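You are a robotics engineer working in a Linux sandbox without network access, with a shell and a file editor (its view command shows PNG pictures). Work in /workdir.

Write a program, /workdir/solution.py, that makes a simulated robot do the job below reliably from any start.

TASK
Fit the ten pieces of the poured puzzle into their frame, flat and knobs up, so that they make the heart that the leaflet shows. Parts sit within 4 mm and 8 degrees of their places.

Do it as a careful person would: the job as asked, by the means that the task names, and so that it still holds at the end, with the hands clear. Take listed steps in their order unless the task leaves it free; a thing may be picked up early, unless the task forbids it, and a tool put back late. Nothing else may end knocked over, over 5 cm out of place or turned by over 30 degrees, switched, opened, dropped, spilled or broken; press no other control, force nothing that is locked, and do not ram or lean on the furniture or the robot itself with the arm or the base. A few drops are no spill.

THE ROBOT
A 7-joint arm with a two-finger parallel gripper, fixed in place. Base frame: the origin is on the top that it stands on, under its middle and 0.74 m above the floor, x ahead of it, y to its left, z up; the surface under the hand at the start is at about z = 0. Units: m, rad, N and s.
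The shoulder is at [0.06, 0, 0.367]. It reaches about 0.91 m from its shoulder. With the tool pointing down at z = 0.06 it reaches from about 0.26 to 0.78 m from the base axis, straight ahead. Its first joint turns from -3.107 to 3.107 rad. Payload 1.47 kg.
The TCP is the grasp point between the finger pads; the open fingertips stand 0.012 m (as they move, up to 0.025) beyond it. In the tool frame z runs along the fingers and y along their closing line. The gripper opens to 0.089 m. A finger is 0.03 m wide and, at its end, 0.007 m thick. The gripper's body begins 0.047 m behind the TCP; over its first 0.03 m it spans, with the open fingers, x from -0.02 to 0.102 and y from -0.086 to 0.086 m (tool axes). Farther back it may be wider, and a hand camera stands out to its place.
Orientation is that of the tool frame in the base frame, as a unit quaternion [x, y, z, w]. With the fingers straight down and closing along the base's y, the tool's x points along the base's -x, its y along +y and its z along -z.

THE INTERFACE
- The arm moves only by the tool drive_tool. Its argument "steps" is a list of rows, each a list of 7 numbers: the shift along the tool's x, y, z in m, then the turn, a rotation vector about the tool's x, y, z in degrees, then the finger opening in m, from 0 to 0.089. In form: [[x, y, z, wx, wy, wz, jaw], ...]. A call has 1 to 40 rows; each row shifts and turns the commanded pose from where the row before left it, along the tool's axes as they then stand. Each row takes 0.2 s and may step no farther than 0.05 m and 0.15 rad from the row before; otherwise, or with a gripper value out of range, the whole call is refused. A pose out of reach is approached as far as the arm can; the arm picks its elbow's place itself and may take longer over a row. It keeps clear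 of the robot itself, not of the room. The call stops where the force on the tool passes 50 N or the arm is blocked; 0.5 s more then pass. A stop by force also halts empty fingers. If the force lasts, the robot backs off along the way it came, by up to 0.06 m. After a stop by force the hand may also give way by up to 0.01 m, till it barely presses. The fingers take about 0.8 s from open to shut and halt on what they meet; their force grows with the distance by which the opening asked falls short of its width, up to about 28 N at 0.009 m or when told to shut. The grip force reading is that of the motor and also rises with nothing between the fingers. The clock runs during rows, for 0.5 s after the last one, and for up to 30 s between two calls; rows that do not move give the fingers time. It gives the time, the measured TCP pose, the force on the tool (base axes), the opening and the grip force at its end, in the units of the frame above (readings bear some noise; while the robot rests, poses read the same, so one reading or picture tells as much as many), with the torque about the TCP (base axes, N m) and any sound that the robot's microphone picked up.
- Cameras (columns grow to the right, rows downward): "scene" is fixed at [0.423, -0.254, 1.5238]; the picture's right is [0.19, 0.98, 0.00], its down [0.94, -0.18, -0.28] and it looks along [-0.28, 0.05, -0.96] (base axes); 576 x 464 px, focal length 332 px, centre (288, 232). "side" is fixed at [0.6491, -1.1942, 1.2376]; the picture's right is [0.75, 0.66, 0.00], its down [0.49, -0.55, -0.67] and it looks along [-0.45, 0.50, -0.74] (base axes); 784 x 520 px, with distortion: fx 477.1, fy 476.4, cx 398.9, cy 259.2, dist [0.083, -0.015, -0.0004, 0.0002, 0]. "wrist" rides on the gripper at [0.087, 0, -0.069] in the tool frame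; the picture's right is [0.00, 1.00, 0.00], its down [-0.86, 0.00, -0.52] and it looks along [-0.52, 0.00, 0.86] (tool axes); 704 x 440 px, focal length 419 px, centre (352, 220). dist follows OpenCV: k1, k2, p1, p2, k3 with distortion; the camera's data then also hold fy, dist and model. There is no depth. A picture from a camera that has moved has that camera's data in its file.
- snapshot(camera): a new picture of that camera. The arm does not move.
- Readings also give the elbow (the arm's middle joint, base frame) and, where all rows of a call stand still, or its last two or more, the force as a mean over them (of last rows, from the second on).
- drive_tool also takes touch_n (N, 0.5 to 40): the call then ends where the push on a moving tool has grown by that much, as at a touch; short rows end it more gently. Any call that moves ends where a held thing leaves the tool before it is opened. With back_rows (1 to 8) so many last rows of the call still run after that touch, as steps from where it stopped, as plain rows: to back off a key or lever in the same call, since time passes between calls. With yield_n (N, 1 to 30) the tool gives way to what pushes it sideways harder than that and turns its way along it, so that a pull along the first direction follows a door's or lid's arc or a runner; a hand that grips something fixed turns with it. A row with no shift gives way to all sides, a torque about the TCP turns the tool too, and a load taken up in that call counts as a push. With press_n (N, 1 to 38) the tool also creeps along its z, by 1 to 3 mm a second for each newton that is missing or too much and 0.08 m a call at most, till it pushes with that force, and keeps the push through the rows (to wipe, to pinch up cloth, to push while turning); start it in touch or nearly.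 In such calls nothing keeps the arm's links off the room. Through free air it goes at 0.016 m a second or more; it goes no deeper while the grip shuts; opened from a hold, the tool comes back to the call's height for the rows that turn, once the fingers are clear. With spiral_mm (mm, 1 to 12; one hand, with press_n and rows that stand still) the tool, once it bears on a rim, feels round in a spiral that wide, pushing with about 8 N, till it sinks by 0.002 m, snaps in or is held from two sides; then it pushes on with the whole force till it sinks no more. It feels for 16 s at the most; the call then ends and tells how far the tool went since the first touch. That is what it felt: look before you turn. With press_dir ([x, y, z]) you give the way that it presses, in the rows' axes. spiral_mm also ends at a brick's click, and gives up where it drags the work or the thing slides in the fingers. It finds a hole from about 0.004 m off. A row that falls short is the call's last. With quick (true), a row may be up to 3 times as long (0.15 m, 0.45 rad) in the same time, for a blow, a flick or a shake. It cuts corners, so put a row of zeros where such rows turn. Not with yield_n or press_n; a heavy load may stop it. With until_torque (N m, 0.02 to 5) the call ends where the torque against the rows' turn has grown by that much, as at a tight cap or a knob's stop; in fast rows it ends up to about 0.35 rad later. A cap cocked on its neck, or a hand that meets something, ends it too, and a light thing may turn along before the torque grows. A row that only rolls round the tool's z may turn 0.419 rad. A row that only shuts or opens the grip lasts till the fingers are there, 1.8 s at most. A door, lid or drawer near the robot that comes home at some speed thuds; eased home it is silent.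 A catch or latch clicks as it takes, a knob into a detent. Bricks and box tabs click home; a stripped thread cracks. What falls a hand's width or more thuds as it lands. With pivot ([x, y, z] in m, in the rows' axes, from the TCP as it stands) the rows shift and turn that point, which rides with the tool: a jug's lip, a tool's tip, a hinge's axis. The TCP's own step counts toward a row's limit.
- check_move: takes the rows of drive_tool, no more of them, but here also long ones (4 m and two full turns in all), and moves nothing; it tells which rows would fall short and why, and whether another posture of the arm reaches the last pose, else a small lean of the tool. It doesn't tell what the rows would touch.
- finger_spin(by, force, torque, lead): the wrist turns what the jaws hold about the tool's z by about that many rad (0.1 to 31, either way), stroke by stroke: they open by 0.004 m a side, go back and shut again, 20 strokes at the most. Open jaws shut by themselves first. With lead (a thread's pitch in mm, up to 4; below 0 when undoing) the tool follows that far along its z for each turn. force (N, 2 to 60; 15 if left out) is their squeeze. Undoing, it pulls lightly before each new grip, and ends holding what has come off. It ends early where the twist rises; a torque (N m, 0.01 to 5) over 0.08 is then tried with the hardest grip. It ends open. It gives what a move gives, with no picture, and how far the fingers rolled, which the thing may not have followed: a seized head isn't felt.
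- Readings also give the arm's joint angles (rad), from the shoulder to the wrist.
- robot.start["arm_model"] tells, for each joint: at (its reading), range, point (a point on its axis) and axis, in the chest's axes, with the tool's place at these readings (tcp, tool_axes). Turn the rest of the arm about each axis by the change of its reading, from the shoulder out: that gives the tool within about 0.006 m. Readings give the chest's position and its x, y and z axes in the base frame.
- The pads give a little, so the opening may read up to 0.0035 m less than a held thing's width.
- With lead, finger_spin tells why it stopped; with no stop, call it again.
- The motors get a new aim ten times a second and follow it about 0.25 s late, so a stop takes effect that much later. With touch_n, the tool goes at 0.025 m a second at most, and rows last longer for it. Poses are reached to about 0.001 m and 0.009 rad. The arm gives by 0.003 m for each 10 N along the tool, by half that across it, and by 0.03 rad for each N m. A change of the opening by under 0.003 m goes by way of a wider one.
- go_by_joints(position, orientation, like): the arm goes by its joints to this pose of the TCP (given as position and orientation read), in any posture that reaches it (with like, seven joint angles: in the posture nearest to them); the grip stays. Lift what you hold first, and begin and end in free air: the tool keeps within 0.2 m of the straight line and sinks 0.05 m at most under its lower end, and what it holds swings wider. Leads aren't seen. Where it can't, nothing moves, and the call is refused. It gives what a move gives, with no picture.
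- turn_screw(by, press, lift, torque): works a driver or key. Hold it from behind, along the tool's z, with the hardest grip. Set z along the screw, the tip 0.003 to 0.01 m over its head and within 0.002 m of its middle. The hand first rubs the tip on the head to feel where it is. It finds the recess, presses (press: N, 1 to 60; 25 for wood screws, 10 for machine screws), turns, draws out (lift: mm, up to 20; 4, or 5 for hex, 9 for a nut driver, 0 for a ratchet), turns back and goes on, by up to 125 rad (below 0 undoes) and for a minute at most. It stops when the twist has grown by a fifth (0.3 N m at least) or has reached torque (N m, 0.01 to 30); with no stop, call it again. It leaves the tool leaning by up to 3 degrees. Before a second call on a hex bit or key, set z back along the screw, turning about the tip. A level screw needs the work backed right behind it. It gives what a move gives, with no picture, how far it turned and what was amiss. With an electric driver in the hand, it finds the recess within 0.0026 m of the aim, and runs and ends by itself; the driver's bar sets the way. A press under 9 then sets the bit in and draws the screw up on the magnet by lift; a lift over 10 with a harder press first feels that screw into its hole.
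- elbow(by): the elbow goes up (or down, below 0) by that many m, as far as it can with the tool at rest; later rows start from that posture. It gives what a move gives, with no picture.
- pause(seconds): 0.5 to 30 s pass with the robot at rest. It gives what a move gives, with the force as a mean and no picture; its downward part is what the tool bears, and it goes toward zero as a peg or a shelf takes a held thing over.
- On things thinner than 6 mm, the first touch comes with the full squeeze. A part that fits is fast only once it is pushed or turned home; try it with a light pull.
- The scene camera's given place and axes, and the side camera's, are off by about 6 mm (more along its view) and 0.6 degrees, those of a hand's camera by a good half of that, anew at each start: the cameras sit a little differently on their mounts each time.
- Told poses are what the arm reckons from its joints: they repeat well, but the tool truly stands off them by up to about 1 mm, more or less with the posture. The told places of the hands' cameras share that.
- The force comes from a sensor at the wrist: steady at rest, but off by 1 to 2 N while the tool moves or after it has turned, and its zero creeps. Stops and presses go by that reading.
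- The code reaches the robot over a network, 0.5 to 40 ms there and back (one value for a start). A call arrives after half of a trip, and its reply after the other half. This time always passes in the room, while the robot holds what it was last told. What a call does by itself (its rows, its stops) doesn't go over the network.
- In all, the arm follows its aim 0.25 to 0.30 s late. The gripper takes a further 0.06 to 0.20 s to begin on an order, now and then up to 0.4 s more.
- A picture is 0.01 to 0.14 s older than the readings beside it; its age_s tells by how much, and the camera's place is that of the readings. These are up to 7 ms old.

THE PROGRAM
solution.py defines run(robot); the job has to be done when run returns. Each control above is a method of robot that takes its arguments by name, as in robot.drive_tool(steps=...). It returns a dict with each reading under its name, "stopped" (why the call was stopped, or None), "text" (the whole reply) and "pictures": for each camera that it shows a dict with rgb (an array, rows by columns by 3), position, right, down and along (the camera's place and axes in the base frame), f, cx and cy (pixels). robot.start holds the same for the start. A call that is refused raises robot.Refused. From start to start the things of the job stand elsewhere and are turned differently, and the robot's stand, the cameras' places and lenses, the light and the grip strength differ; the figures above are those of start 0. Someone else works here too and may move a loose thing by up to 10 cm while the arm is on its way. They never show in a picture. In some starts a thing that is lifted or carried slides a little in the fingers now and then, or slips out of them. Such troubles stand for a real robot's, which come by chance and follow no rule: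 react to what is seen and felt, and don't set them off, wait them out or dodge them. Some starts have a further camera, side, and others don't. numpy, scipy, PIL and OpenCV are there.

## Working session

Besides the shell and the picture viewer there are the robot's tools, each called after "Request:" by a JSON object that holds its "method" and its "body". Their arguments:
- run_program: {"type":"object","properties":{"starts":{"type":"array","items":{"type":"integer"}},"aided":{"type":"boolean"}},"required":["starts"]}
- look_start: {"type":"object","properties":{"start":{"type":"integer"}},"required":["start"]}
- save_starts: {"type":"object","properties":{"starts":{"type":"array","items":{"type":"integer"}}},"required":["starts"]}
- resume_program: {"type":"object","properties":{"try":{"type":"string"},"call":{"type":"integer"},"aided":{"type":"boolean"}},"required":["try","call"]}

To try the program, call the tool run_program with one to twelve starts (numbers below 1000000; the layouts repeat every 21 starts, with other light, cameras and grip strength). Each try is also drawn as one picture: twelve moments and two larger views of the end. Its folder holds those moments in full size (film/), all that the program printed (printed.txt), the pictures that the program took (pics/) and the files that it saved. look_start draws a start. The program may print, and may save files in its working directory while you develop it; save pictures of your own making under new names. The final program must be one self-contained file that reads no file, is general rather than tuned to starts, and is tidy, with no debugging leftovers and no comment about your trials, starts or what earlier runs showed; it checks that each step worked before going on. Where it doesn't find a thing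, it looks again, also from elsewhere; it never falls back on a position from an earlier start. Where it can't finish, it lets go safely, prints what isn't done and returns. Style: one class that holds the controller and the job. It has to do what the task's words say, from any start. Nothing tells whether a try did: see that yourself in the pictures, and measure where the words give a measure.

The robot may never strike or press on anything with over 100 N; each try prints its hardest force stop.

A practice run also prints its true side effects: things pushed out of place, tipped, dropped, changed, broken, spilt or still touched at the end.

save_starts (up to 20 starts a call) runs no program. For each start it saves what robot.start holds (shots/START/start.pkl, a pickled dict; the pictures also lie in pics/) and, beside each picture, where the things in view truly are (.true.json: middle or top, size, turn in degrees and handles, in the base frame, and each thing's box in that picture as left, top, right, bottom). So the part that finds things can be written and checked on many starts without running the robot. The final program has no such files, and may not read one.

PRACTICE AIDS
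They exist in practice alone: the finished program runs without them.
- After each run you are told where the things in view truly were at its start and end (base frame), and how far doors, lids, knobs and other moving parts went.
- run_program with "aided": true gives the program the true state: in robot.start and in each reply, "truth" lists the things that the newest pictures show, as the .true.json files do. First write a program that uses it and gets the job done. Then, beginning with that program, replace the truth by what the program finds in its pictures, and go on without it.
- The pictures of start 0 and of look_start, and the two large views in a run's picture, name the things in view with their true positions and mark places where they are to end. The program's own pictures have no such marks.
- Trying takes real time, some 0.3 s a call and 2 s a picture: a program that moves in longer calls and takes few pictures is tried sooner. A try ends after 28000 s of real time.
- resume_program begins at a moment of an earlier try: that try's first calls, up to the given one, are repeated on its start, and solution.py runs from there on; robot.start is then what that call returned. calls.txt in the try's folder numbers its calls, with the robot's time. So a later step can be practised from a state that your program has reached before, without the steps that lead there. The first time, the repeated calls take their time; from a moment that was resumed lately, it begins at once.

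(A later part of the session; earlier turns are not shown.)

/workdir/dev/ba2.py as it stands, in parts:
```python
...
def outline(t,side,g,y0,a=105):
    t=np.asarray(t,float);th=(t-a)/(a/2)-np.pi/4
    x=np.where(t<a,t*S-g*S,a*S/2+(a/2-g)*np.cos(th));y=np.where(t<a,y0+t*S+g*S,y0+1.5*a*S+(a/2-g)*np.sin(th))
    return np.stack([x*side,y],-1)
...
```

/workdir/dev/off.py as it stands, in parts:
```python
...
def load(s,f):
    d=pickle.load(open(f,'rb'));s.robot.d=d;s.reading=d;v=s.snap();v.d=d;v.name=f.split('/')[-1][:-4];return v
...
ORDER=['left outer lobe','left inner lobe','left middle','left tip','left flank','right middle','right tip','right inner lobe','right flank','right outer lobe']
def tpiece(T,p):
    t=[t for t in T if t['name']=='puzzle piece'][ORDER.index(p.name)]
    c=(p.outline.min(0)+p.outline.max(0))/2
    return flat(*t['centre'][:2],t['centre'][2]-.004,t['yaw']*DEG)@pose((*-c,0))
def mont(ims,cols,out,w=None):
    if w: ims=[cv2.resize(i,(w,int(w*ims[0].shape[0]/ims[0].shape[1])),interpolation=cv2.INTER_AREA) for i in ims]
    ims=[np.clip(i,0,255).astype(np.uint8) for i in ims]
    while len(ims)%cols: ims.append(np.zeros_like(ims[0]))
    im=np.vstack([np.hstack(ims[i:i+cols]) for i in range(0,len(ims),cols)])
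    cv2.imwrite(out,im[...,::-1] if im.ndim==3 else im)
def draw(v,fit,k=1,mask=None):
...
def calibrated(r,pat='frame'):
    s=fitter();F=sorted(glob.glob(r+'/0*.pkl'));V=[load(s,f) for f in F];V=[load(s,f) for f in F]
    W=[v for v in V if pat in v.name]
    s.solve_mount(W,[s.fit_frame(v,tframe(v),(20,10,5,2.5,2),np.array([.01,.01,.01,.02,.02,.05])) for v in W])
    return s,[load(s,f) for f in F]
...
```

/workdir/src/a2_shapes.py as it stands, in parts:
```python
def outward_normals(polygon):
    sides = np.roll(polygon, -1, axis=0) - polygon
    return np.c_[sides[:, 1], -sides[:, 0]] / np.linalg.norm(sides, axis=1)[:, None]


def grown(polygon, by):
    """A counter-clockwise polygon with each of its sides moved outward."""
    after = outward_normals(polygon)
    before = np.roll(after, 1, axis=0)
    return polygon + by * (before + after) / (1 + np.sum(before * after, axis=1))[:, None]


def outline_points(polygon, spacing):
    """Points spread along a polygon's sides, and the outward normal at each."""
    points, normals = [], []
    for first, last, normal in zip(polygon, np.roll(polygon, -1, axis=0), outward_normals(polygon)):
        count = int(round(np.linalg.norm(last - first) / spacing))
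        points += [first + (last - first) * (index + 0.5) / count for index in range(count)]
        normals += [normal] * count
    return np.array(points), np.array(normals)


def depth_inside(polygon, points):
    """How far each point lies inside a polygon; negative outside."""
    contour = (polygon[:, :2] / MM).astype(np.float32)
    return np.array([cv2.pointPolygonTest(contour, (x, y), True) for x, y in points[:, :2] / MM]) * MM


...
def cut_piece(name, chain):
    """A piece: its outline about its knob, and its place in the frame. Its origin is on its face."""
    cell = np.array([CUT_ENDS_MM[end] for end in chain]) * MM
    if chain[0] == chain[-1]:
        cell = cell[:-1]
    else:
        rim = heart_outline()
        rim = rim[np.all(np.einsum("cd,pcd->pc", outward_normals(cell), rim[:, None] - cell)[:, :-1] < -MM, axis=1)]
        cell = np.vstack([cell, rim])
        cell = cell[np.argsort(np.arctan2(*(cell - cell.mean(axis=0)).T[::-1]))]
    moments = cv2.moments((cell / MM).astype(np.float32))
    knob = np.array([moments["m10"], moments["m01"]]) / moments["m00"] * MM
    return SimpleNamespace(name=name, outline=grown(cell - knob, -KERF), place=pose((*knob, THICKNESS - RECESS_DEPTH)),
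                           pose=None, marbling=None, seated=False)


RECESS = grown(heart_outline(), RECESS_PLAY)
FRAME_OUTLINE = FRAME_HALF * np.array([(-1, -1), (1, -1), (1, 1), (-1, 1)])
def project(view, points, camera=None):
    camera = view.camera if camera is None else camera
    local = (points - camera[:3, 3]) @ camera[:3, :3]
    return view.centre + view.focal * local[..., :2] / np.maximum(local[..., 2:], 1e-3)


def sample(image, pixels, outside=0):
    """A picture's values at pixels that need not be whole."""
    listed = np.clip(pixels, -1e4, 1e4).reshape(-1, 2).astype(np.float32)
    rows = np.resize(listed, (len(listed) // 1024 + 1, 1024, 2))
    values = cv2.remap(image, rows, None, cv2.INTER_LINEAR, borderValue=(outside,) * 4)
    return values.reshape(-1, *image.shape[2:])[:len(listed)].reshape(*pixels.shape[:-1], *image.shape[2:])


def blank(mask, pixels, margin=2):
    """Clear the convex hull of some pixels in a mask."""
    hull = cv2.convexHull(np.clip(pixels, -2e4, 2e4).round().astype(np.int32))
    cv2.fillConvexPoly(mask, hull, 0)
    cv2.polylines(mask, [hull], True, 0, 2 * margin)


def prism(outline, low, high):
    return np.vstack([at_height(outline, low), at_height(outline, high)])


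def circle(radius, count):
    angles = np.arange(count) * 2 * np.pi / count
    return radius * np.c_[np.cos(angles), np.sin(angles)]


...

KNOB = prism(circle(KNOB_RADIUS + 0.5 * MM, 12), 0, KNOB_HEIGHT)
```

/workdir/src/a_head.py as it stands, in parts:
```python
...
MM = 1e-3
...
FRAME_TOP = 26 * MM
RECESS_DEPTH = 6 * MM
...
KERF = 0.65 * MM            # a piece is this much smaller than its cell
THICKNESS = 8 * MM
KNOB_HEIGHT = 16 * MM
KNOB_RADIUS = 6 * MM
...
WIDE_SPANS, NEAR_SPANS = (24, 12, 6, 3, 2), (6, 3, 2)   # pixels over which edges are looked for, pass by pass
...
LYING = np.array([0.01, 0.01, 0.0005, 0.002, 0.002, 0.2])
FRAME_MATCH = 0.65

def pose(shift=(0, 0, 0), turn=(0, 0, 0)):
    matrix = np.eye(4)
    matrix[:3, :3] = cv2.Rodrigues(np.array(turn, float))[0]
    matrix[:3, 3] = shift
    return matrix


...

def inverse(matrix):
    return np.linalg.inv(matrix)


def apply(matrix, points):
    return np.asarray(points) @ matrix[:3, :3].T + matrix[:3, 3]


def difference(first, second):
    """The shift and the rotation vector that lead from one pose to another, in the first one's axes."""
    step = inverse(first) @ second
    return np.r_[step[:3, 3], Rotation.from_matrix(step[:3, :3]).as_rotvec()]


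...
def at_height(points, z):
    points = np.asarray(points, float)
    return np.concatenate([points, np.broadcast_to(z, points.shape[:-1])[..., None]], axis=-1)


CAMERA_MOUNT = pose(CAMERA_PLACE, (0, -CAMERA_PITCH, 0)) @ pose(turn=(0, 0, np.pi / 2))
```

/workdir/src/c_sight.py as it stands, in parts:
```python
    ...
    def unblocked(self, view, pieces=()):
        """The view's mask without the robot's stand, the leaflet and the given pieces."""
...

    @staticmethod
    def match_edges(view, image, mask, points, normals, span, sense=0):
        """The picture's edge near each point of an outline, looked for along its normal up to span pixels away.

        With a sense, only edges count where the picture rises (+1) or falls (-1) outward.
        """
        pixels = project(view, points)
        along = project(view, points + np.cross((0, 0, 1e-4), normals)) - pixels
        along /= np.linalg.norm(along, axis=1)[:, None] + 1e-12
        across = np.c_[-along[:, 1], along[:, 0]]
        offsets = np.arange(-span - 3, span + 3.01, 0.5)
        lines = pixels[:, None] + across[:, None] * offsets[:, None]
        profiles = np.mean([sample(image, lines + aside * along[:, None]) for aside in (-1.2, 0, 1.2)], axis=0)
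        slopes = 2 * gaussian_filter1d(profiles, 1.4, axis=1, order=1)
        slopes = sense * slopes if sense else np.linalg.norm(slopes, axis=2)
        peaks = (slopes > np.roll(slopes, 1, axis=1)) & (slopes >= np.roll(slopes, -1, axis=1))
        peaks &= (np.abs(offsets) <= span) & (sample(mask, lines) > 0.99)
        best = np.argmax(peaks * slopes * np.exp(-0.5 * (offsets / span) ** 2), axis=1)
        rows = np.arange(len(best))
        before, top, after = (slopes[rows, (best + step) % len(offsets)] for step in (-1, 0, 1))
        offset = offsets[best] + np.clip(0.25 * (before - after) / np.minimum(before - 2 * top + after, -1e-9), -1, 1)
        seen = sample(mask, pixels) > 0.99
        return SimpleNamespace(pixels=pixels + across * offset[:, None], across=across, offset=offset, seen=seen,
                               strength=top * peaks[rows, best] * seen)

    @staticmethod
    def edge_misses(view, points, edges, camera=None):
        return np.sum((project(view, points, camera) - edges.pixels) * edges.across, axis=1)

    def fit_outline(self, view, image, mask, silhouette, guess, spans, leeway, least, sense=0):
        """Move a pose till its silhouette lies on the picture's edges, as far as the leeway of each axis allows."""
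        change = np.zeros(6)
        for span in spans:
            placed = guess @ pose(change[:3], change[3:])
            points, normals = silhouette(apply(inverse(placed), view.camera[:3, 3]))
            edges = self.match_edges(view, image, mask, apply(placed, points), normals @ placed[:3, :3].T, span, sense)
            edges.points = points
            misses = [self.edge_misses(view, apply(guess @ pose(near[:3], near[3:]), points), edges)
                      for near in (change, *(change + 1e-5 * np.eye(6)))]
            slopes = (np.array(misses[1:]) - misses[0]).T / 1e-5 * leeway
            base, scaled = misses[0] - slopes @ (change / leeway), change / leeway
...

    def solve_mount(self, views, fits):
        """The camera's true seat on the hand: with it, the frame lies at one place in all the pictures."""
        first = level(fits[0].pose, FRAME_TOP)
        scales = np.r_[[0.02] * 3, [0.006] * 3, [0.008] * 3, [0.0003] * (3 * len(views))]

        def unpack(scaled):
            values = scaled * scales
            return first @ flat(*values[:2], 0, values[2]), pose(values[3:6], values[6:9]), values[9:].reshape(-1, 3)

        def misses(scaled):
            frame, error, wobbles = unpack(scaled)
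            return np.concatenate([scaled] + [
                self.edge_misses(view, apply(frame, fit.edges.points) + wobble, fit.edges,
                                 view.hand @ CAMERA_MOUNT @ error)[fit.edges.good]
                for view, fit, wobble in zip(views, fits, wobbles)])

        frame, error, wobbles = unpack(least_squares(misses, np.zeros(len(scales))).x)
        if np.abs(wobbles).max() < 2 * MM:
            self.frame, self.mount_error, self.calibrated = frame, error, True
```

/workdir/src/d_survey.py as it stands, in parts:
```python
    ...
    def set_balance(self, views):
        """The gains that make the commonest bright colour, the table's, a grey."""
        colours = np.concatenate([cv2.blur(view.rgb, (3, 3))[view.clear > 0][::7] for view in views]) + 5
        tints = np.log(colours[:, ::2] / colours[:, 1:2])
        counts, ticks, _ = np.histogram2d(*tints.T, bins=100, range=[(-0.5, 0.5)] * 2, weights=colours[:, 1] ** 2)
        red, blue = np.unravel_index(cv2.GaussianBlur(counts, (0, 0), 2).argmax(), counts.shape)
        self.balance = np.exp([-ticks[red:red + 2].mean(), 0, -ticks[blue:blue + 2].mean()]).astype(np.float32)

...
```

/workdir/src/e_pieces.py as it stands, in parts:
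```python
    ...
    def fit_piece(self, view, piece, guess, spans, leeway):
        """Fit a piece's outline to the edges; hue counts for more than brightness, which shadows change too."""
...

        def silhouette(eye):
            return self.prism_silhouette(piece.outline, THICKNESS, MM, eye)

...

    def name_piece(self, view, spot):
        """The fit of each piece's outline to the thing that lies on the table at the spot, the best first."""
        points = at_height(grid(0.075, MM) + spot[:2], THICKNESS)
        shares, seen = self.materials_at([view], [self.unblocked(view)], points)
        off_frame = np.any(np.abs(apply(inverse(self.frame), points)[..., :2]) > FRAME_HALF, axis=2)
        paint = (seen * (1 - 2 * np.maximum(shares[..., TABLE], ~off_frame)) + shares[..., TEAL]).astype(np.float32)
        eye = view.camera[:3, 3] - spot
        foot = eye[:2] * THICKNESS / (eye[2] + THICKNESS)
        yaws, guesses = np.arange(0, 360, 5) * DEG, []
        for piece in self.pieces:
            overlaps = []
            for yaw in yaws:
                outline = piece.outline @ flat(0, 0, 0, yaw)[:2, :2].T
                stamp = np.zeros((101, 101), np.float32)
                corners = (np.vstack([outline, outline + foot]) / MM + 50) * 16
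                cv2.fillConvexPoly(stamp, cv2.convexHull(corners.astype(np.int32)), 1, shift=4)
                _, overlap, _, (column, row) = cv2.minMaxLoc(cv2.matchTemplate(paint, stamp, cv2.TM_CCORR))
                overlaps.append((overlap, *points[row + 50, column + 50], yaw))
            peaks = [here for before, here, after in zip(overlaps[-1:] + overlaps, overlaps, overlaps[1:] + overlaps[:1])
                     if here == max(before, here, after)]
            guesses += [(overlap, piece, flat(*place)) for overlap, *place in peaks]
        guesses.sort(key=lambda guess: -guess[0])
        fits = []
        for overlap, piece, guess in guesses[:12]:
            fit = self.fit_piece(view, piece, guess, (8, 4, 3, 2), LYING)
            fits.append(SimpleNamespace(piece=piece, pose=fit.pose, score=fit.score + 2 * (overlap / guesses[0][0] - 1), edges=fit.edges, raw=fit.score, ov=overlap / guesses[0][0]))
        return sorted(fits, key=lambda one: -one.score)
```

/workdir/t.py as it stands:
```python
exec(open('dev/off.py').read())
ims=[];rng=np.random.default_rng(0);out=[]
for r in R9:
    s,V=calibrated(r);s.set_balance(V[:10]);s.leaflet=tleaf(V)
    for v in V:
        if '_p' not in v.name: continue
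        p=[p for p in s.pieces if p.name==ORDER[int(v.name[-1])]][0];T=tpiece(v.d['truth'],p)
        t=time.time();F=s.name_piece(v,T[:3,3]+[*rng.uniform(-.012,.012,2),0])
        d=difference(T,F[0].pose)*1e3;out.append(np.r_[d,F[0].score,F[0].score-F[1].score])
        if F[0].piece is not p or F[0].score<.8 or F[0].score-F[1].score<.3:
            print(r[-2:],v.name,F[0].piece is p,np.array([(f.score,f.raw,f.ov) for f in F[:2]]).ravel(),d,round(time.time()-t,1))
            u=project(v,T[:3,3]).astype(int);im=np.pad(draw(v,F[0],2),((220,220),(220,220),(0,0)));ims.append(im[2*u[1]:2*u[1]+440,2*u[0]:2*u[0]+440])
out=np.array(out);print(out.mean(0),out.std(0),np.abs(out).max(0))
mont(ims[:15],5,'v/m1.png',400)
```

View /workdir/v/m1.png

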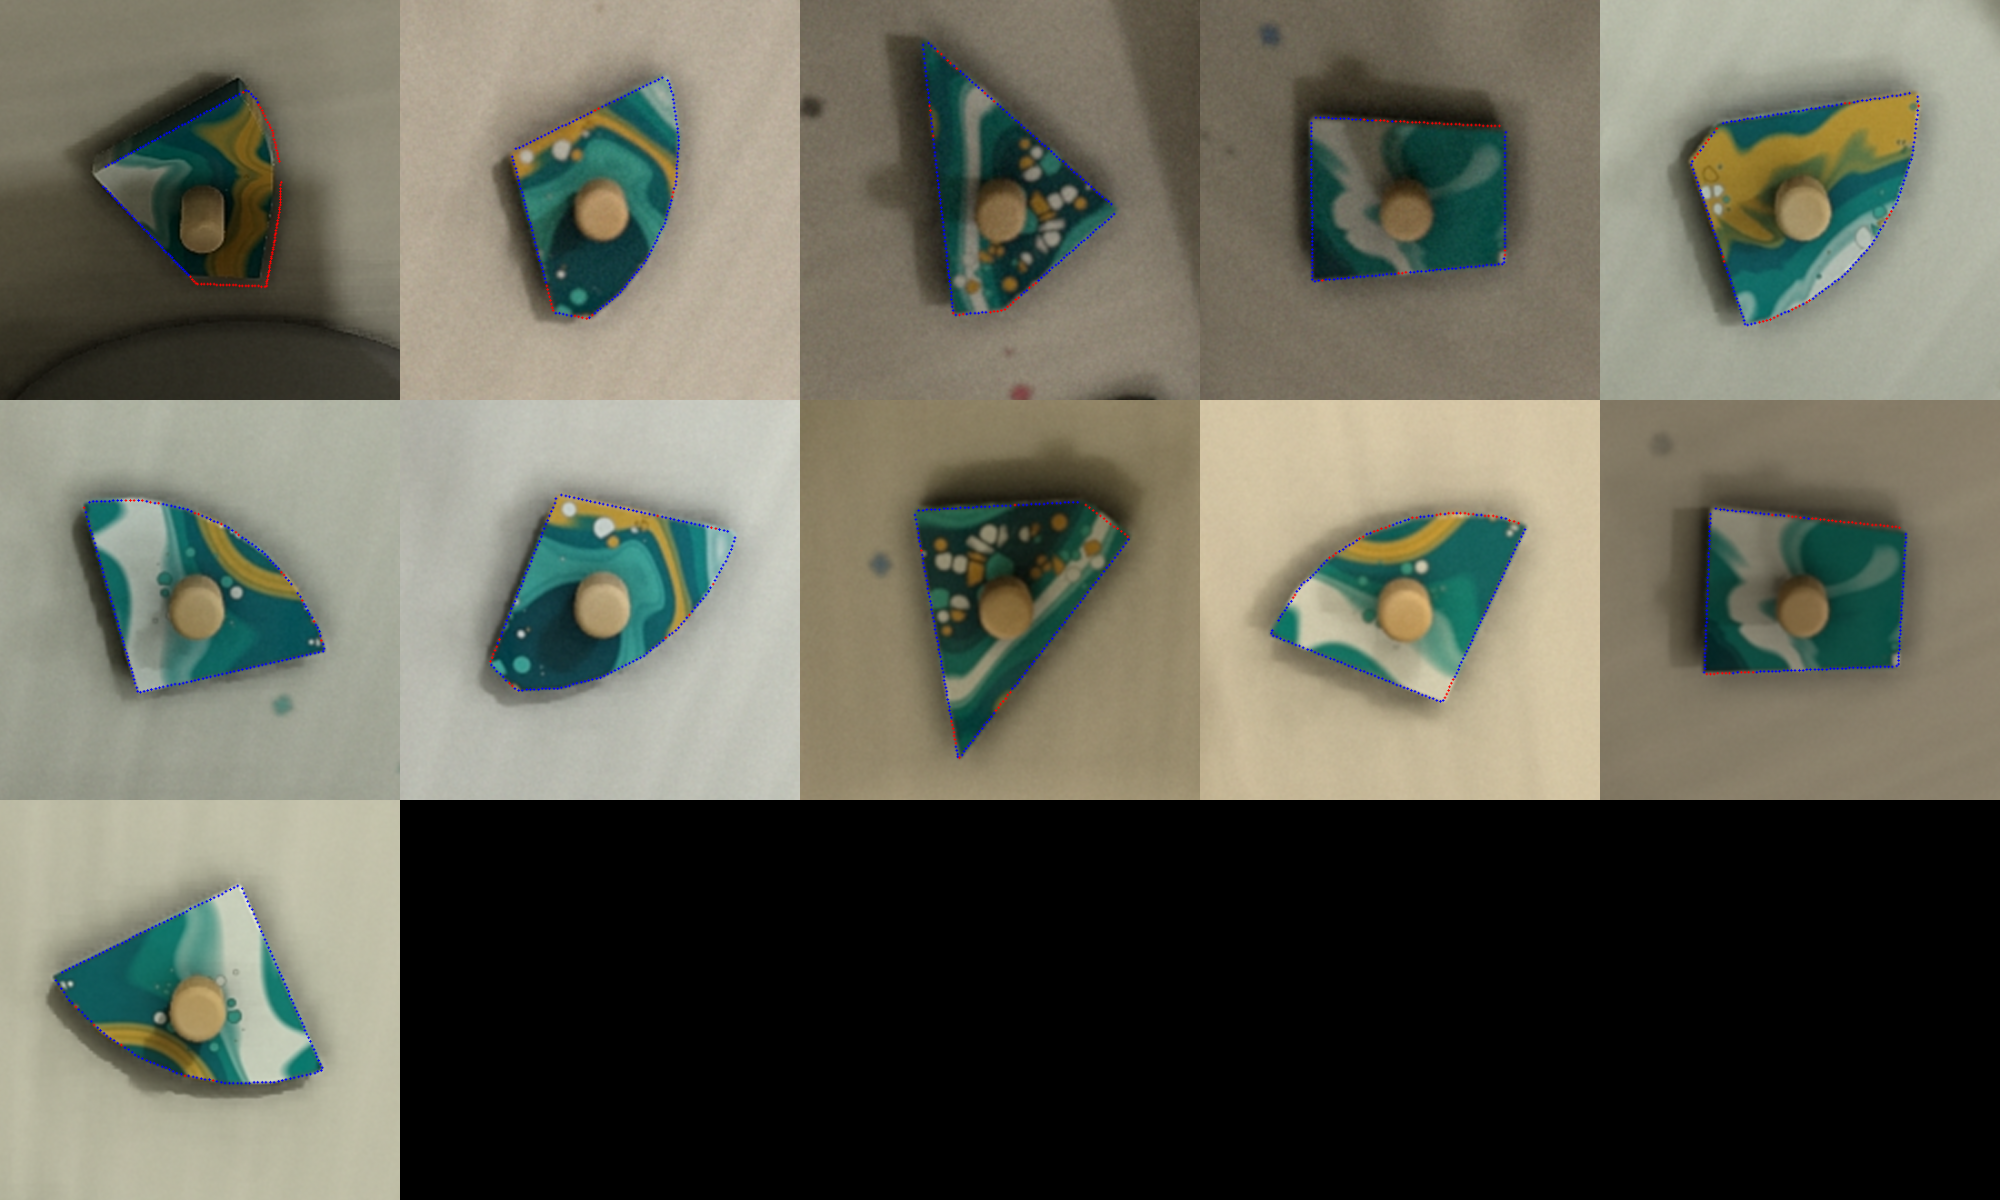

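```bash
cd /workdir && python3 - <<'E'
s=open('src/c_sight.py').read()
a=s.index('    @staticmethod\n    def match_edges');b=s.index('    def solve_mount')
s=s[:a]+'''    @staticmethod
    def match_edges(view, image, mask, placed, rim, span):
        """The picture's edge near each point of a rim, looked for up to span pixels across it.

        Where the side under the rim faces the camera, its foot may show better than its top; the gap is how
        far apart the two appear. In a picture of one channel, only edges count where it falls outward.
        """
        points, normals = apply(placed, rim[:, :3]), at_height(rim[:, 3:5], 0) @ placed[:3, :3].T
        pixels = project(view, points)
        along = project(view, points + np.cross(1e-4 * placed[:3, 2], normals)) - pixels
        along /= np.linalg.norm(along, axis=1)[:, None] + 1e-12
        across = np.c_[-along[:, 1], along[:, 0]]
        facing = np.sum((view.camera[:3, 3] - points) * normals, axis=1) > 0
        gap = np.sum((project(view, points - rim[:, 5:] * placed[:3, 2]) - pixels) * across, axis=1)
        gap = np.clip(gap * facing, 0, 50)
        offsets = np.arange(-span - 3, gap.max() + span + 3.5, 0.5)
        lines = pixels[:, None] + across[:, None] * offsets[:, None]
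        profiles = np.mean([sample(image, lines + aside * along[:, None]) for aside in (-1.2, 0, 1.2)], axis=0)
        slopes = 2 * gaussian_filter1d(profiles, 1.4, axis=1, order=1)
        slopes = -slopes if slopes.ndim == 2 else np.linalg.norm(slopes, axis=2)
        distances = np.minimum(np.abs(offsets), np.abs(offsets - gap[:, None])) / span
        peaks = (slopes > np.roll(slopes, 1, axis=1)) & (slopes >= np.roll(slopes, -1, axis=1))
        peaks &= (distances <= 1) & (sample(mask, lines) > 0.99) & (slopes > 1.5)
        best = np.argmax(peaks * slopes * np.exp(-0.5 * distances ** 2), axis=1)
        rows = np.arange(len(best))
        before, top, after = (slopes[rows, (best + step) % len(offsets)] for step in (-1, 0, 1))
        offset = offsets[best] + np.clip(0.25 * (before - after) / np.minimum(before - 2 * top + after, -1e-9), -1, 1)
        seen = sample(mask, pixels) > 0.99
        return SimpleNamespace(points=rim[:, :3], pixels=pixels + across * offset[:, None], across=across, gap=gap,
                               seen=seen, found=seen & peaks[rows, best])

    @staticmethod
    def edge_misses(view, placed, edges, camera=None):
        return np.sum((project(view, apply(placed, edges.points), camera) - edges.pixels) * edges.across, axis=1)

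    def fit_rim(self, view, image, mask, rim, guess, spans, leeway):
        """Move a pose till the rim lies on the picture's edges, as far as the leeway of each axis allows."""
        scaled = np.zeros(6)
        for span in spans:
            edges = self.match_edges(view, image, mask, nudged(guess, scaled * leeway), rim, span)
            misses = [self.edge_misses(view, nudged(guess, near * leeway), edges)
                      for near in (scaled, *(scaled + 0.01 * np.eye(6)))]
            slopes = (np.array(misses[1:]) - misses[0]).T / 0.01
            base = misses[0] - slopes @ scaled
            for scale in np.geomspace(span, max(span / 5, 0.5), 8):
                at_foot = edges.gap * (base + slopes @ scaled < -edges.gap / 2)
                weights = edges.found / (1 + ((base + at_foot + slopes @ scaled) / scale) ** 2) ** 2
                weighted = slopes.T * weights * np.where((edges.gap > 0.5) & (edges.gap < 5), 0.2, 1)
                scaled = -np.linalg.solve(weighted @ slopes + np.eye(6), weighted @ (base + at_foot))
            edges.good = edges.found & (np.abs(base + at_foot + slopes @ scaled) < 1)
            edges.pixels -= edges.across * at_foot[:, None]
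        return SimpleNamespace(pose=nudged(guess, scaled * leeway), edges=edges,
                               score=edges.good.sum() / max(edges.seen.sum(), 40))

    # ------------------------------------------------------------------ the frame

    def fit_frame(self, view, guess, spans, leeway):
        """Fit the frame's outer edge and the edge of its recess: beyond both, the picture gets less orange."""
        warmth = view.rgb @ (self.balance * np.array([1, 0, -1], np.float32))
        mask = self.unblocked(view, [piece for piece in self.pieces if piece.pose is not None])
        return self.fit_rim(view, warmth, mask, FRAME_RIM, guess, spans, leeway)

'''+s[b:]
s=s.replace('''self.edge_misses(view, apply(frame, fit.edges.points) + wobble, fit.edges,
                                 view.hand @ CAMERA_MOUNT @ error)[fit.edges.good]''','''self.edge_misses(view, pose(wobble) @ frame, fit.edges, view.hand @ CAMERA_MOUNT @ error)[fit.edges.good]''')
open('src/c_sight.py','w').write(s)

s=open('src/a2_shapes.py').read()
a=s.index('def outline_points');b=s.index('def depth_inside')
s=s[:a]+'''def rim_of(polygon, spacing, top=0.0, depth=0.0):
    """Points spread along a prism's top edge, as rows of x, y, z, the outward normal and the side's depth."""
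    rows = []
    for first, last, normal in zip(polygon, np.roll(polygon, -1, axis=0), outward_normals(polygon)):
        count = int(round(np.linalg.norm(last - first) / spacing))
        rows += [(*(first + (last - first) * (index + 0.5) / count), top, *normal, depth) for index in range(count)]
    return np.array(rows)


'''+s[b:]
s=s.replace('''KNOB = prism(''','''FRAME_RIM = np.vstack([rim_of(FRAME_OUTLINE, 3 * MM, depth=FRAME_TOP), rim_of(RECESS[::-1], 1.5 * MM)])
KNOB_RIM = rim_of(circle(KNOB_RADIUS, 36), MM, KNOB_HEIGHT - MM, KNOB_HEIGHT - MM)
KNOB = prism(''')
open('src/a2_shapes.py','w').write(s)

s=open('src/a_head.py').read()
s=s.replace('''def inverse(''','''def nudged(matrix, change):
    return matrix @ pose(change[:3], change[3:])


def inverse(''')
open('src/a_head.py','w').write(s)

s=open('src/e_pieces.py').read()
a=s.index('\n        def silhouette');b=s.index('    def name_piece')
s=s[:a]+'''        rim = np.vstack([rim_of(piece.outline, MM, depth=THICKNESS), KNOB_RIM])
        return self.fit_rim(view, cv2.transform(view.rgb, opponents), self.unblocked(view), rim, guess, spans, leeway)

'''+s[b:]
open('src/e_pieces.py','w').write(s)
E
sed -i 's/F\[0\].score<.8 /F[0].score<.88 /' t.py; python3 t.py
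```

```text
32 023_p9 True [0.95 0.95 1.   0.67 0.72 0.98] [-0.79  0.26  0.09 -0.08  0.16 -4.69] 1.4
14 016_p2 True [0.84 0.84 1.   0.38 0.53 0.92] [-0.64 -0.1  -0.09  0.22  0.02  2.05] 1.4
14 022_p8 True [0.81 0.81 1.   0.4  0.55 0.92] [ -1.05   0.44  -1.07  -0.39  -0.7  -13.33] 1.0
t2 023_p9 True [0.96 0.96 1.   0.7  0.74 0.98] [-1.08  0.97  0.04 -0.09  0.36  7.94] 1.2
t9 023_p9 True [0.95 0.95 1.   0.66 0.73 0.96] [ 0.8   1.21  0.13 -0.07  0.39 -1.7 ] 1.3
16 022_p8 True [0.82 0.82 1.   0.29 0.41 0.94] [ -0.3    0.1   -0.94  -0.38  -0.79 -13.51] 1.5
15 017_p3 True [0.85 0.85 1.   0.39 0.51 0.94] [ 0.1   0.16  0.31 -0.13 -0.22  1.03] 1.3
[-0.16  0.17  0.07  0.02  0.03  0.54  0.94  0.5 ] [0.59 0.74 0.3  0.21 0.23 7.09 0.04 0.14] [ 1.47  1.56  1.07  0.52  0.79 19.31  0.99  0.79]
```

View /workdir/v/m1.png

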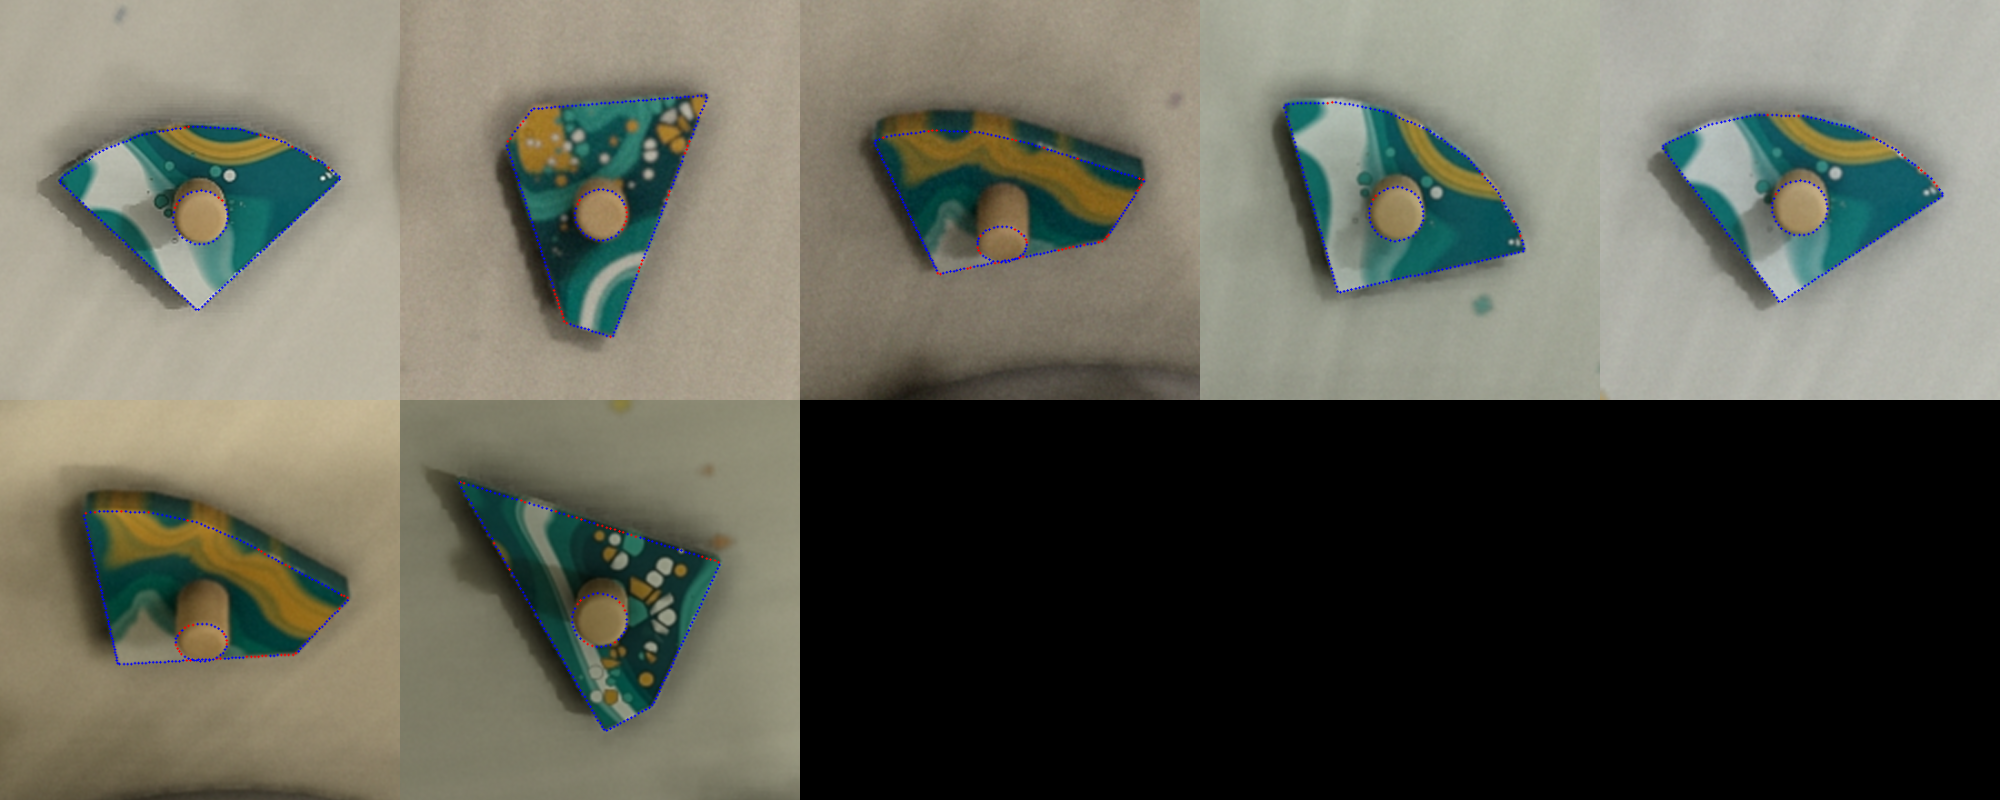

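```bash
cd /workdir && python3 - <<'E'
s=open('src/a2_shapes.py').read()
s=s.replace('''    return SimpleNamespace(name=name, outline=grown(cell - knob, -KERF), place=pose((*knob, THICKNESS - RECESS_DEPTH)),
                           pose=None, marbling=None, seated=False)
''','''    outline = grown(cell - knob, -KERF)
    face = np.stack(np.meshgrid(*(np.arange(low, high, FACE_STEP)
                                  for low, high in zip(outline.min(axis=0), outline.max(axis=0)))), axis=-1)
    inside = np.einsum("cd,yxcd->yxc", outward_normals(outline), face[:, :, None] - outline).max(axis=2) < -MM
    return SimpleNamespace(name=name, outline=outline, face=at_height(face, 0), inside=inside.astype(np.float32),
                           place=pose((*knob, THICKNESS - RECESS_DEPTH)), pose=None, marbling=None, seated=False)
''')
s=s.replace('''def prism(''','''def pattern(tones, mask, grain):
    """A picture's detail of about this size (pixels) within a mask, with the same contrast everywhere."""
    def smoothed(values, size):
        weight = cv2.GaussianBlur(mask, (0, 0), size)[..., None] + 1e-6
        return np.atleast_3d(cv2.GaussianBlur(values * mask[..., None], (0, 0), size)) / weight

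    detail = smoothed(tones, grain) - smoothed(tones, 3 * grain)
    return detail / np.sqrt(smoothed(np.sum(detail ** 2, axis=2, keepdims=True), 4 * grain) + 0.03 ** 2)


def prism(''')
open('src/a2_shapes.py','w').write(s)
s=open('src/a_head.py').read()
s=s.replace('FRAME_MATCH = 0.65','FACE_STEP = 0.5 * MM\nFRAME_MATCH, OUTLINE_MATCH, MARBLING_MATCH = 0.65, 0.76, 0.6')
open('src/a_head.py','w').write(s)
E
cat >> src/e_pieces.py <<'E'
    @staticmethod
    def tones_at(view, pixels):
        """Two hues and the brightness, on a scale on which a shadow changes little but the brightness."""
        mix = np.array([[1, -1, 0], [0, 1, -1], [0.1, 0.3, 0.2]], np.float32)
        return cv2.transform(np.log(sample(view.rgb, pixels) + 20), mix)

    def face_of(self, view, piece, placed):
        """The marbling of a piece at that pose, as if seen from straight above, and a mask of where it shows."""
        mask = view.clear.copy()
        blank(mask, project(view, apply(placed, KNOB)))
        pixels = project(view, apply(placed, piece.face))
        return self.tones_at(view, pixels), piece.inside * (sample(mask, pixels) > 0.99)

    def follow_marbling(self, view, piece, marbling, guess, leeway, grains=(4, 4, 2, 2, 1.2, 1.2)):
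        """Move a piece's pose till the picture shows the known marbling on its face."""
        scaled, score, sureness = np.zeros(6), 0.0, np.eye(6)
        for grain in grains:
            placed = nudged(guess, scaled * leeway)
            tones, mask = self.face_of(view, piece, placed)
            mask = mask * marbling[1]
            shown = mask > 0
            if shown.sum() < 0.1 * piece.inside.sum():
                return SimpleNamespace(pose=guess, score=0.0, shown=0.0)
            found, known = pattern(tones, mask, grain), pattern(marbling[0], mask, grain)
            by_y, by_x = (slope[shown] for slope in np.gradient((found + known) / 2, FACE_STEP, axis=(0, 1)))
            points = piece.face[shown]
            rays = points - apply(inverse(placed), view.camera[:3, 3])
            by_shift = np.stack([by_x, by_y, -(by_x * rays[:, :1] + by_y * rays[:, 1:2]) / rays[:, 2:]], axis=-1)
            slopes = np.concatenate([by_shift, np.cross(points[:, None], by_shift)], axis=-1) * leeway
            misses = (found - known)[shown]
            weights = 1 / (1 + np.sum(misses ** 2, axis=1) / 0.3) / grain ** 2
            weighted = (slopes * weights[:, None, None]).reshape(-1, 6).T
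            sureness = weighted @ slopes.reshape(-1, 6) + np.eye(6)
            scaled -= np.linalg.solve(sureness, weighted @ misses.ravel() + scaled)
            score = np.corrcoef(found[shown].ravel(), known[shown].ravel())[0, 1]
        return SimpleNamespace(pose=nudged(guess, scaled * leeway), score=score, shown=shown.sum() / piece.inside.sum(),
                               sd=np.sqrt(np.diag(np.linalg.inv(sureness))) * leeway)

E
ls runs/005_start13 | tr '\n' ' '
cat > t.py <<'E'
exec(open('dev/off.py').read())
s,V=calibrated('runs/005_start13',pat='_f')
print(difference(np.eye(4),s.mount_error)*1e3)
s.set_balance(V)
for n in (6,3,4):
    p=[p for p in s.pieces if p.name==ORDER[n]][0]
    v=[v for v in V if f'_p{n}' in v.name][0];T=tpiece(v.d['truth'],p)
    f=s.name_piece(v,T[:3,3])[0];print(n,f.piece is p,f.score,difference(T,f.pose)*1e3,v.camera[:3,3]-T[:3,3]);p.marbling=s.face_of(v,p,f.pose);p.pose=f.pose
W=[load(s,f) for f in sorted(glob.glob('runs/006_start13/0*.pkl'))]
HELD=np.array([.003,.003,.003,.05,.05,.1]);ims=[]
for k,n in enumerate((6,3,4)):
    p=[p for p in s.pieces if p.name==ORDER[n]][0]
    pre,down,grip,lift,hover,inn,after=W[7*k:7*k+7]
    for v in (pre,down,grip):
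        t=time.time();f=s.follow_marbling(v,p,p.marbling,p.pose,LYING);e=s.fit_piece(v,p,f.pose,(4,2,2),LYING)
        print(v.name,round(f.score,2),round(f.shown,2),difference(p.pose,f.pose)*1e3,f.sd*1e3,'edge',round(e.score,2),difference(p.pose,e.pose)*1e3,round(time.time()-t,2))
    ims.append(draw(grip,e))
    G=inverse(grip.hand)@f.pose;print('G',G[:3,3]*1e3);ref=s.face_of(grip,p,f.pose)
    for v in (lift,hover,inn):
        for m in (ref,p.marbling):
            f=s.follow_marbling(v,p,m,v.hand@G,HELD);print(v.name,round(f.score,2),difference(v.hand@G,f.pose)*1e3,f.sd*1e3)
        e=s.fit_piece(v,p,v.hand@G,(4,2,2),HELD);print('   edge',round(e.score,2),difference(v.hand@G,e.pose)*1e3)
        p.pose=v.hand@G
        if v is not lift:
            F=s.fit_frame(v,s.frame,NEAR_SPANS,LYING);print('   frame',round(F.score,2),F.edges.seen.sum(),difference(s.frame,F.pose)*1e3,'rel',difference(F.pose@p.place,p.pose)*1e3)
            if v is hover: ims.append(draw(v,F,1,s.unblocked(v,[q for q in s.pieces if q.pose is not None])))
    F=s.fit_frame(after,s.frame,NEAR_SPANS,LYING)
    f=s.follow_marbling(after,p,p.marbling,F.pose@p.place,HELD);print(after.name,round(f.score,2),difference(F.pose@p.place,f.pose)*1e3)
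    f=s.follow_marbling(after,p,p.marbling,F.pose@p.place,LYING);print(after.name,round(f.score,2),difference(F.pose@p.place,f.pose)*1e3);ims.append(draw(after,F))
mont(ims,3,'v/m1.png',640)
E
python3 t.py
```

```text
000_frame.pkl 001_frame.pkl 002_frame.pkl 003_frame.pkl 004_frame.pkl 005_frame.pkl 006_frame.pkl 007_leaf.pkl 008_leaf.pkl 009_leaf.pkl 010_leaf.pkl 011_leaf.pkl 012_leaf.pkl 013_p0.pkl 014_p1.pkl 015_p1.pkl 016_p1.pkl 017_p1.pkl 018_p1.pkl 019_p3.pkl 020_p3.pkl 021_p3.pkl 022_p3.pkl 023_p3.pkl 024_p4.pkl 025_p4.pkl 026_p4.pkl 027_p4.pkl 028_p5.pkl 029_p5.pkl 030_p5.pkl 031_p5.pkl 032_p5.pkl 033_p6.pkl 034_p6.pkl 035_p6.pkl 036_p6.pkl 037_p6.pkl 038_p7.pkl 039_p7.pkl 040_p7.pkl 041_p7.pkl 042_p7.pkl 043_p8.pkl 044_p8.pkl 045_p8.pkl 046_p8.pkl 047_p8.pkl 048_p9.pkl 049_p9.pkl 050_p9.pkl 051_p9.pkl 052_p9.pkl calls.txt film film.png pics printed.txt solution.py [-1.61  0.51  7.76  2.16 -5.92 -0.99]
6 True 0.9739130434782609 [-1.06  0.22  0.54 -0.15  0.47  1.  ] [ 0.   -0.01  0.17]
3 True 0.9726027397260274 [ 0.32  0.03  1.49 -0.08 -0.25 -1.69] [0.01 0.01 0.17]
4 True 0.9646017699115044 [-0.04 -0.78  0.42  0.14 -0.51 -0.38] [0.06 0.04 0.15]
000_pre 0.97 0.75 [ 0.34  0.28  0.15  0.4  -0.18 -1.45] [0.12 0.11 0.25 1.85 1.9  2.73] edge 0.92 [ 0.37  0.24  0.04  0.48  0.04 -1.97] 0.1
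001_down 0.82 0.48 [ 0.59  0.07  0.05  0.39 -0.57  3.33] [0.21 0.22 0.34 1.92 1.94 4.64] edge 0.8 [ 0.5   0.42  0.06  0.64 -0.66 -6.94] 0.09
002_grip 0.81 0.23 [0.59 0.72 0.41 0.23 0.32 8.62] [0.24 0.17 0.35 1.99 1.98 6.68] edge 0.75 [ 0.37  0.53  0.3   0.4   0.08 -7.23] 0.09
G [ 0.99 -0.04 25.41]
003_lift 0.98 [-0.05  0.01  0.02 -2.34  3.37 -1.64] [ 0.44  0.2   0.58 17.56 15.03  8.77]
003_lift 0.81 [ 0.01  0.22  0.2   9.69  9.33 -6.99] [ 0.54  0.26  0.81 24.14 16.45 10.9 ]
   edge 0.81 [ -0.36  -0.41  -0.4   12.79  10.68 -15.45]
004_hover 0.85 [-0.45 -0.27 -0.8  -0.1  14.45  4.93] [ 0.52  0.25  0.8  24.41 16.78 10.79]
004_hover 0.77 [-0.73 -0.2  -1.36 26.05 21.51 -5.42] [ 0.55  0.28  0.91 27.43 16.24 11.29]
   edge 0.79 [ -0.14   0.01   0.02  15.38   7.16 -20.37]
   frame 0.92 140 [ 0.33  0.25  0.23 -0.64 -0.17  1.63] rel [ 0.82 -0.21 12.49  0.52  0.79 12.65]
005_in 0.85 [-0.61 -0.38 -0.96 -2.67 12.65  1.29] [ 0.52  0.24  0.79 24.27 17.07 10.82]
005_in 0.76 [-0.75 -0.22 -1.26 20.   18.75 -7.14] [ 0.55  0.28  0.91 27.25 16.3  11.23]
   edge 0.84 [  0.05  -0.12   0.01  12.83   7.99 -16.13]
   frame 0.93 109 [ 0.65  0.16  0.31 -0.78 -1.03  1.58] rel [ 0.88 -0.21  0.36  0.68  1.39 12.69]
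006_after 0.95 [ 1.07 -0.3   0.71  5.12 -6.39  4.57]
006_after 0.95 [ 0.87 -0.44  0.34  0.22 -0.07  4.11]
007_pre 0.98 0.68 [ 0.48  0.46 -0.55 -0.23  0.01 -0.13] [0.15 0.04 0.22 1.86 1.9  2.17] edge 0.86 [ 0.28  0.55 -0.51 -0.43 -0.65 -0.98] 0.08
008_down 0.81 0.4 [ 0.94  0.23 -0.46 -0.23  0.11  0.55] [0.24 0.07 0.28 1.95 1.93 4.6 ] edge 0.64 [ 1.04  0.07 -0.7  -0.29 -0.05 -3.01] 0.08
009_grip 0.85 0.13 [ 0.39  0.23 -0.06  0.01  0.04 -1.17] [ 0.36  0.33  0.46  2.    2.   19.27] edge 0.65 [ 0.53  0.01 -0.4  -0.    0.07 -6.03] 0.08
G [ 0.15 -0.05 25.64]
010_lift 0.99 [-0.02  0.07  0.03  1.52 -1.06  2.59] [ 1.15  0.29  1.21 34.19 29.77 17.06]
010_lift 0.87 [-0.15  0.23  0.04  7.74  9.47 10.55] [ 1.24  0.32  1.29 35.42 31.36 18.48]
   edge 0.72 [  0.47  -0.16  -0.93 -27.4   20.95 -14.6 ]
011_hover 0.93 [ 0.35  0.06 -0.3  13.4  -9.85  2.49] [ 1.18  0.3   1.27 35.47 30.81 17.72]
011_hover 0.92 [-0.13  0.14  0.04 14.53  7.87  6.69] [ 1.19  0.29  1.22 33.61 30.06 17.17]
   edge 0.74 [  0.14  -0.18  -0.79 -46.    48.18 -15.76]
   frame 0.97 152 [ 0.5   0.41  0.27  0.16  0.57 -0.96] rel [ -0.6   -0.84  12.1   -2.07   0.06 -10.78]
012_in 0.92 [  0.33   0.08  -0.25  13.04 -11.07   3.69] [ 1.18  0.31  1.27 35.77 31.03 17.94]
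012_in 0.92 [-0.11  0.16  0.05 13.35  5.98  7.64] [ 1.18  0.29  1.23 33.61 30.13 17.2 ]
   edge 0.61 [ -0.76  -0.21   0.11 -17.82  18.07  -0.71]
   frame 1.0 84 [ 0.47  0.23  0.36 -0.56 -0.05 -0.68] rel [ -0.32  -1.29   1.21  -1.19   0.4  -11.63]
013_after 0.98 [ 0.04 -1.11  0.74  1.78  2.25 -8.55]
013_after 0.98 [ 0.18 -1.11  0.53  0.3  -0.05 -9.1 ]
014_pre 0.79 0.78 [ 0.72  0.56 -0.13 -0.3   0.01  0.82] [0.14 0.05 0.21 1.9  1.85 2.4 ] edge 0.93 [ 0.54  0.59 -0.01 -0.19 -0.45 -1.32] 0.11
015_down 0.28 0.46 [ 1.13 -0.05 -0.33 -0.37 -0.05 35.12] [0.22 0.1  0.25 1.97 1.92 5.98] edge 0.87 [ 1.24  0.05 -0.22 -0.17  0.08  6.08] 0.1
016_grip 0.42 0.19 [  0.56  -1.09  -0.04  -0.22   0.05 -23.85] [0.29 0.17 0.42 1.99 1.99 8.93] edge 0.71 [ 0.98  0.03  0.33 -0.01 -0.46 -2.52] 0.09
G [-0.74 -1.48 27.23]
017_lift 0.95 [-0.07  0.06  0.01  5.51  4.37  5.31] [ 0.53  0.15  0.6  13.66 17.26  7.79]
017_lift 0.41 [ -0.26  -0.08   0.02 -23.34  21.86 -15.52] [ 0.99  0.25  1.02 20.57 28.   16.06]
   edge 0.49 [-0.75  0.73  1.05  8.64 45.12 -1.69]
018_hover 0.72 [ 0.28  0.18 -0.68 19.17  2.75 14.53] [ 0.66  0.18  0.75 15.83 21.49  8.87]
018_hover 0.49 [ -0.01   0.38  -0.73 -19.22  42.    -1.5 ] [ 0.92  0.25  0.94 19.47 22.82 15.05]
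   edge 0.58 [ -0.94   0.64   1.28 -12.12  35.22 -11.42]
   frame 0.85 271 [ 0.77  0.33  0.17  1.61 -1.31  3.88] rel [ -0.15  -1.66  11.46  -0.     2.22 -23.66]
019_in 0.72 [ 0.29  0.24 -0.6  12.2   5.94 16.26] [ 0.65  0.19  0.77 17.35 18.33  9.46]
019_in 0.49 [ 0.13  0.53 -0.93 -8.01 42.37  5.06] [ 0.93  0.27  0.96 21.18 23.63 15.34]
   edge 0.46 [-1.53  0.38  1.91 -7.72 36.23 -0.62]
   frame 0.79 194 [ 1.29  0.78  0.14 -2.48  0.49 -0.36] rel [ -0.27  -3.05  -0.24   4.49   0.32 -19.47]
020_after 0.71 [ 0.1  -1.16  0.12  8.22  0.16 11.39]
020_after 0.71 [ 0.17 -1.13  0.03  0.33  0.04  7.57]
```

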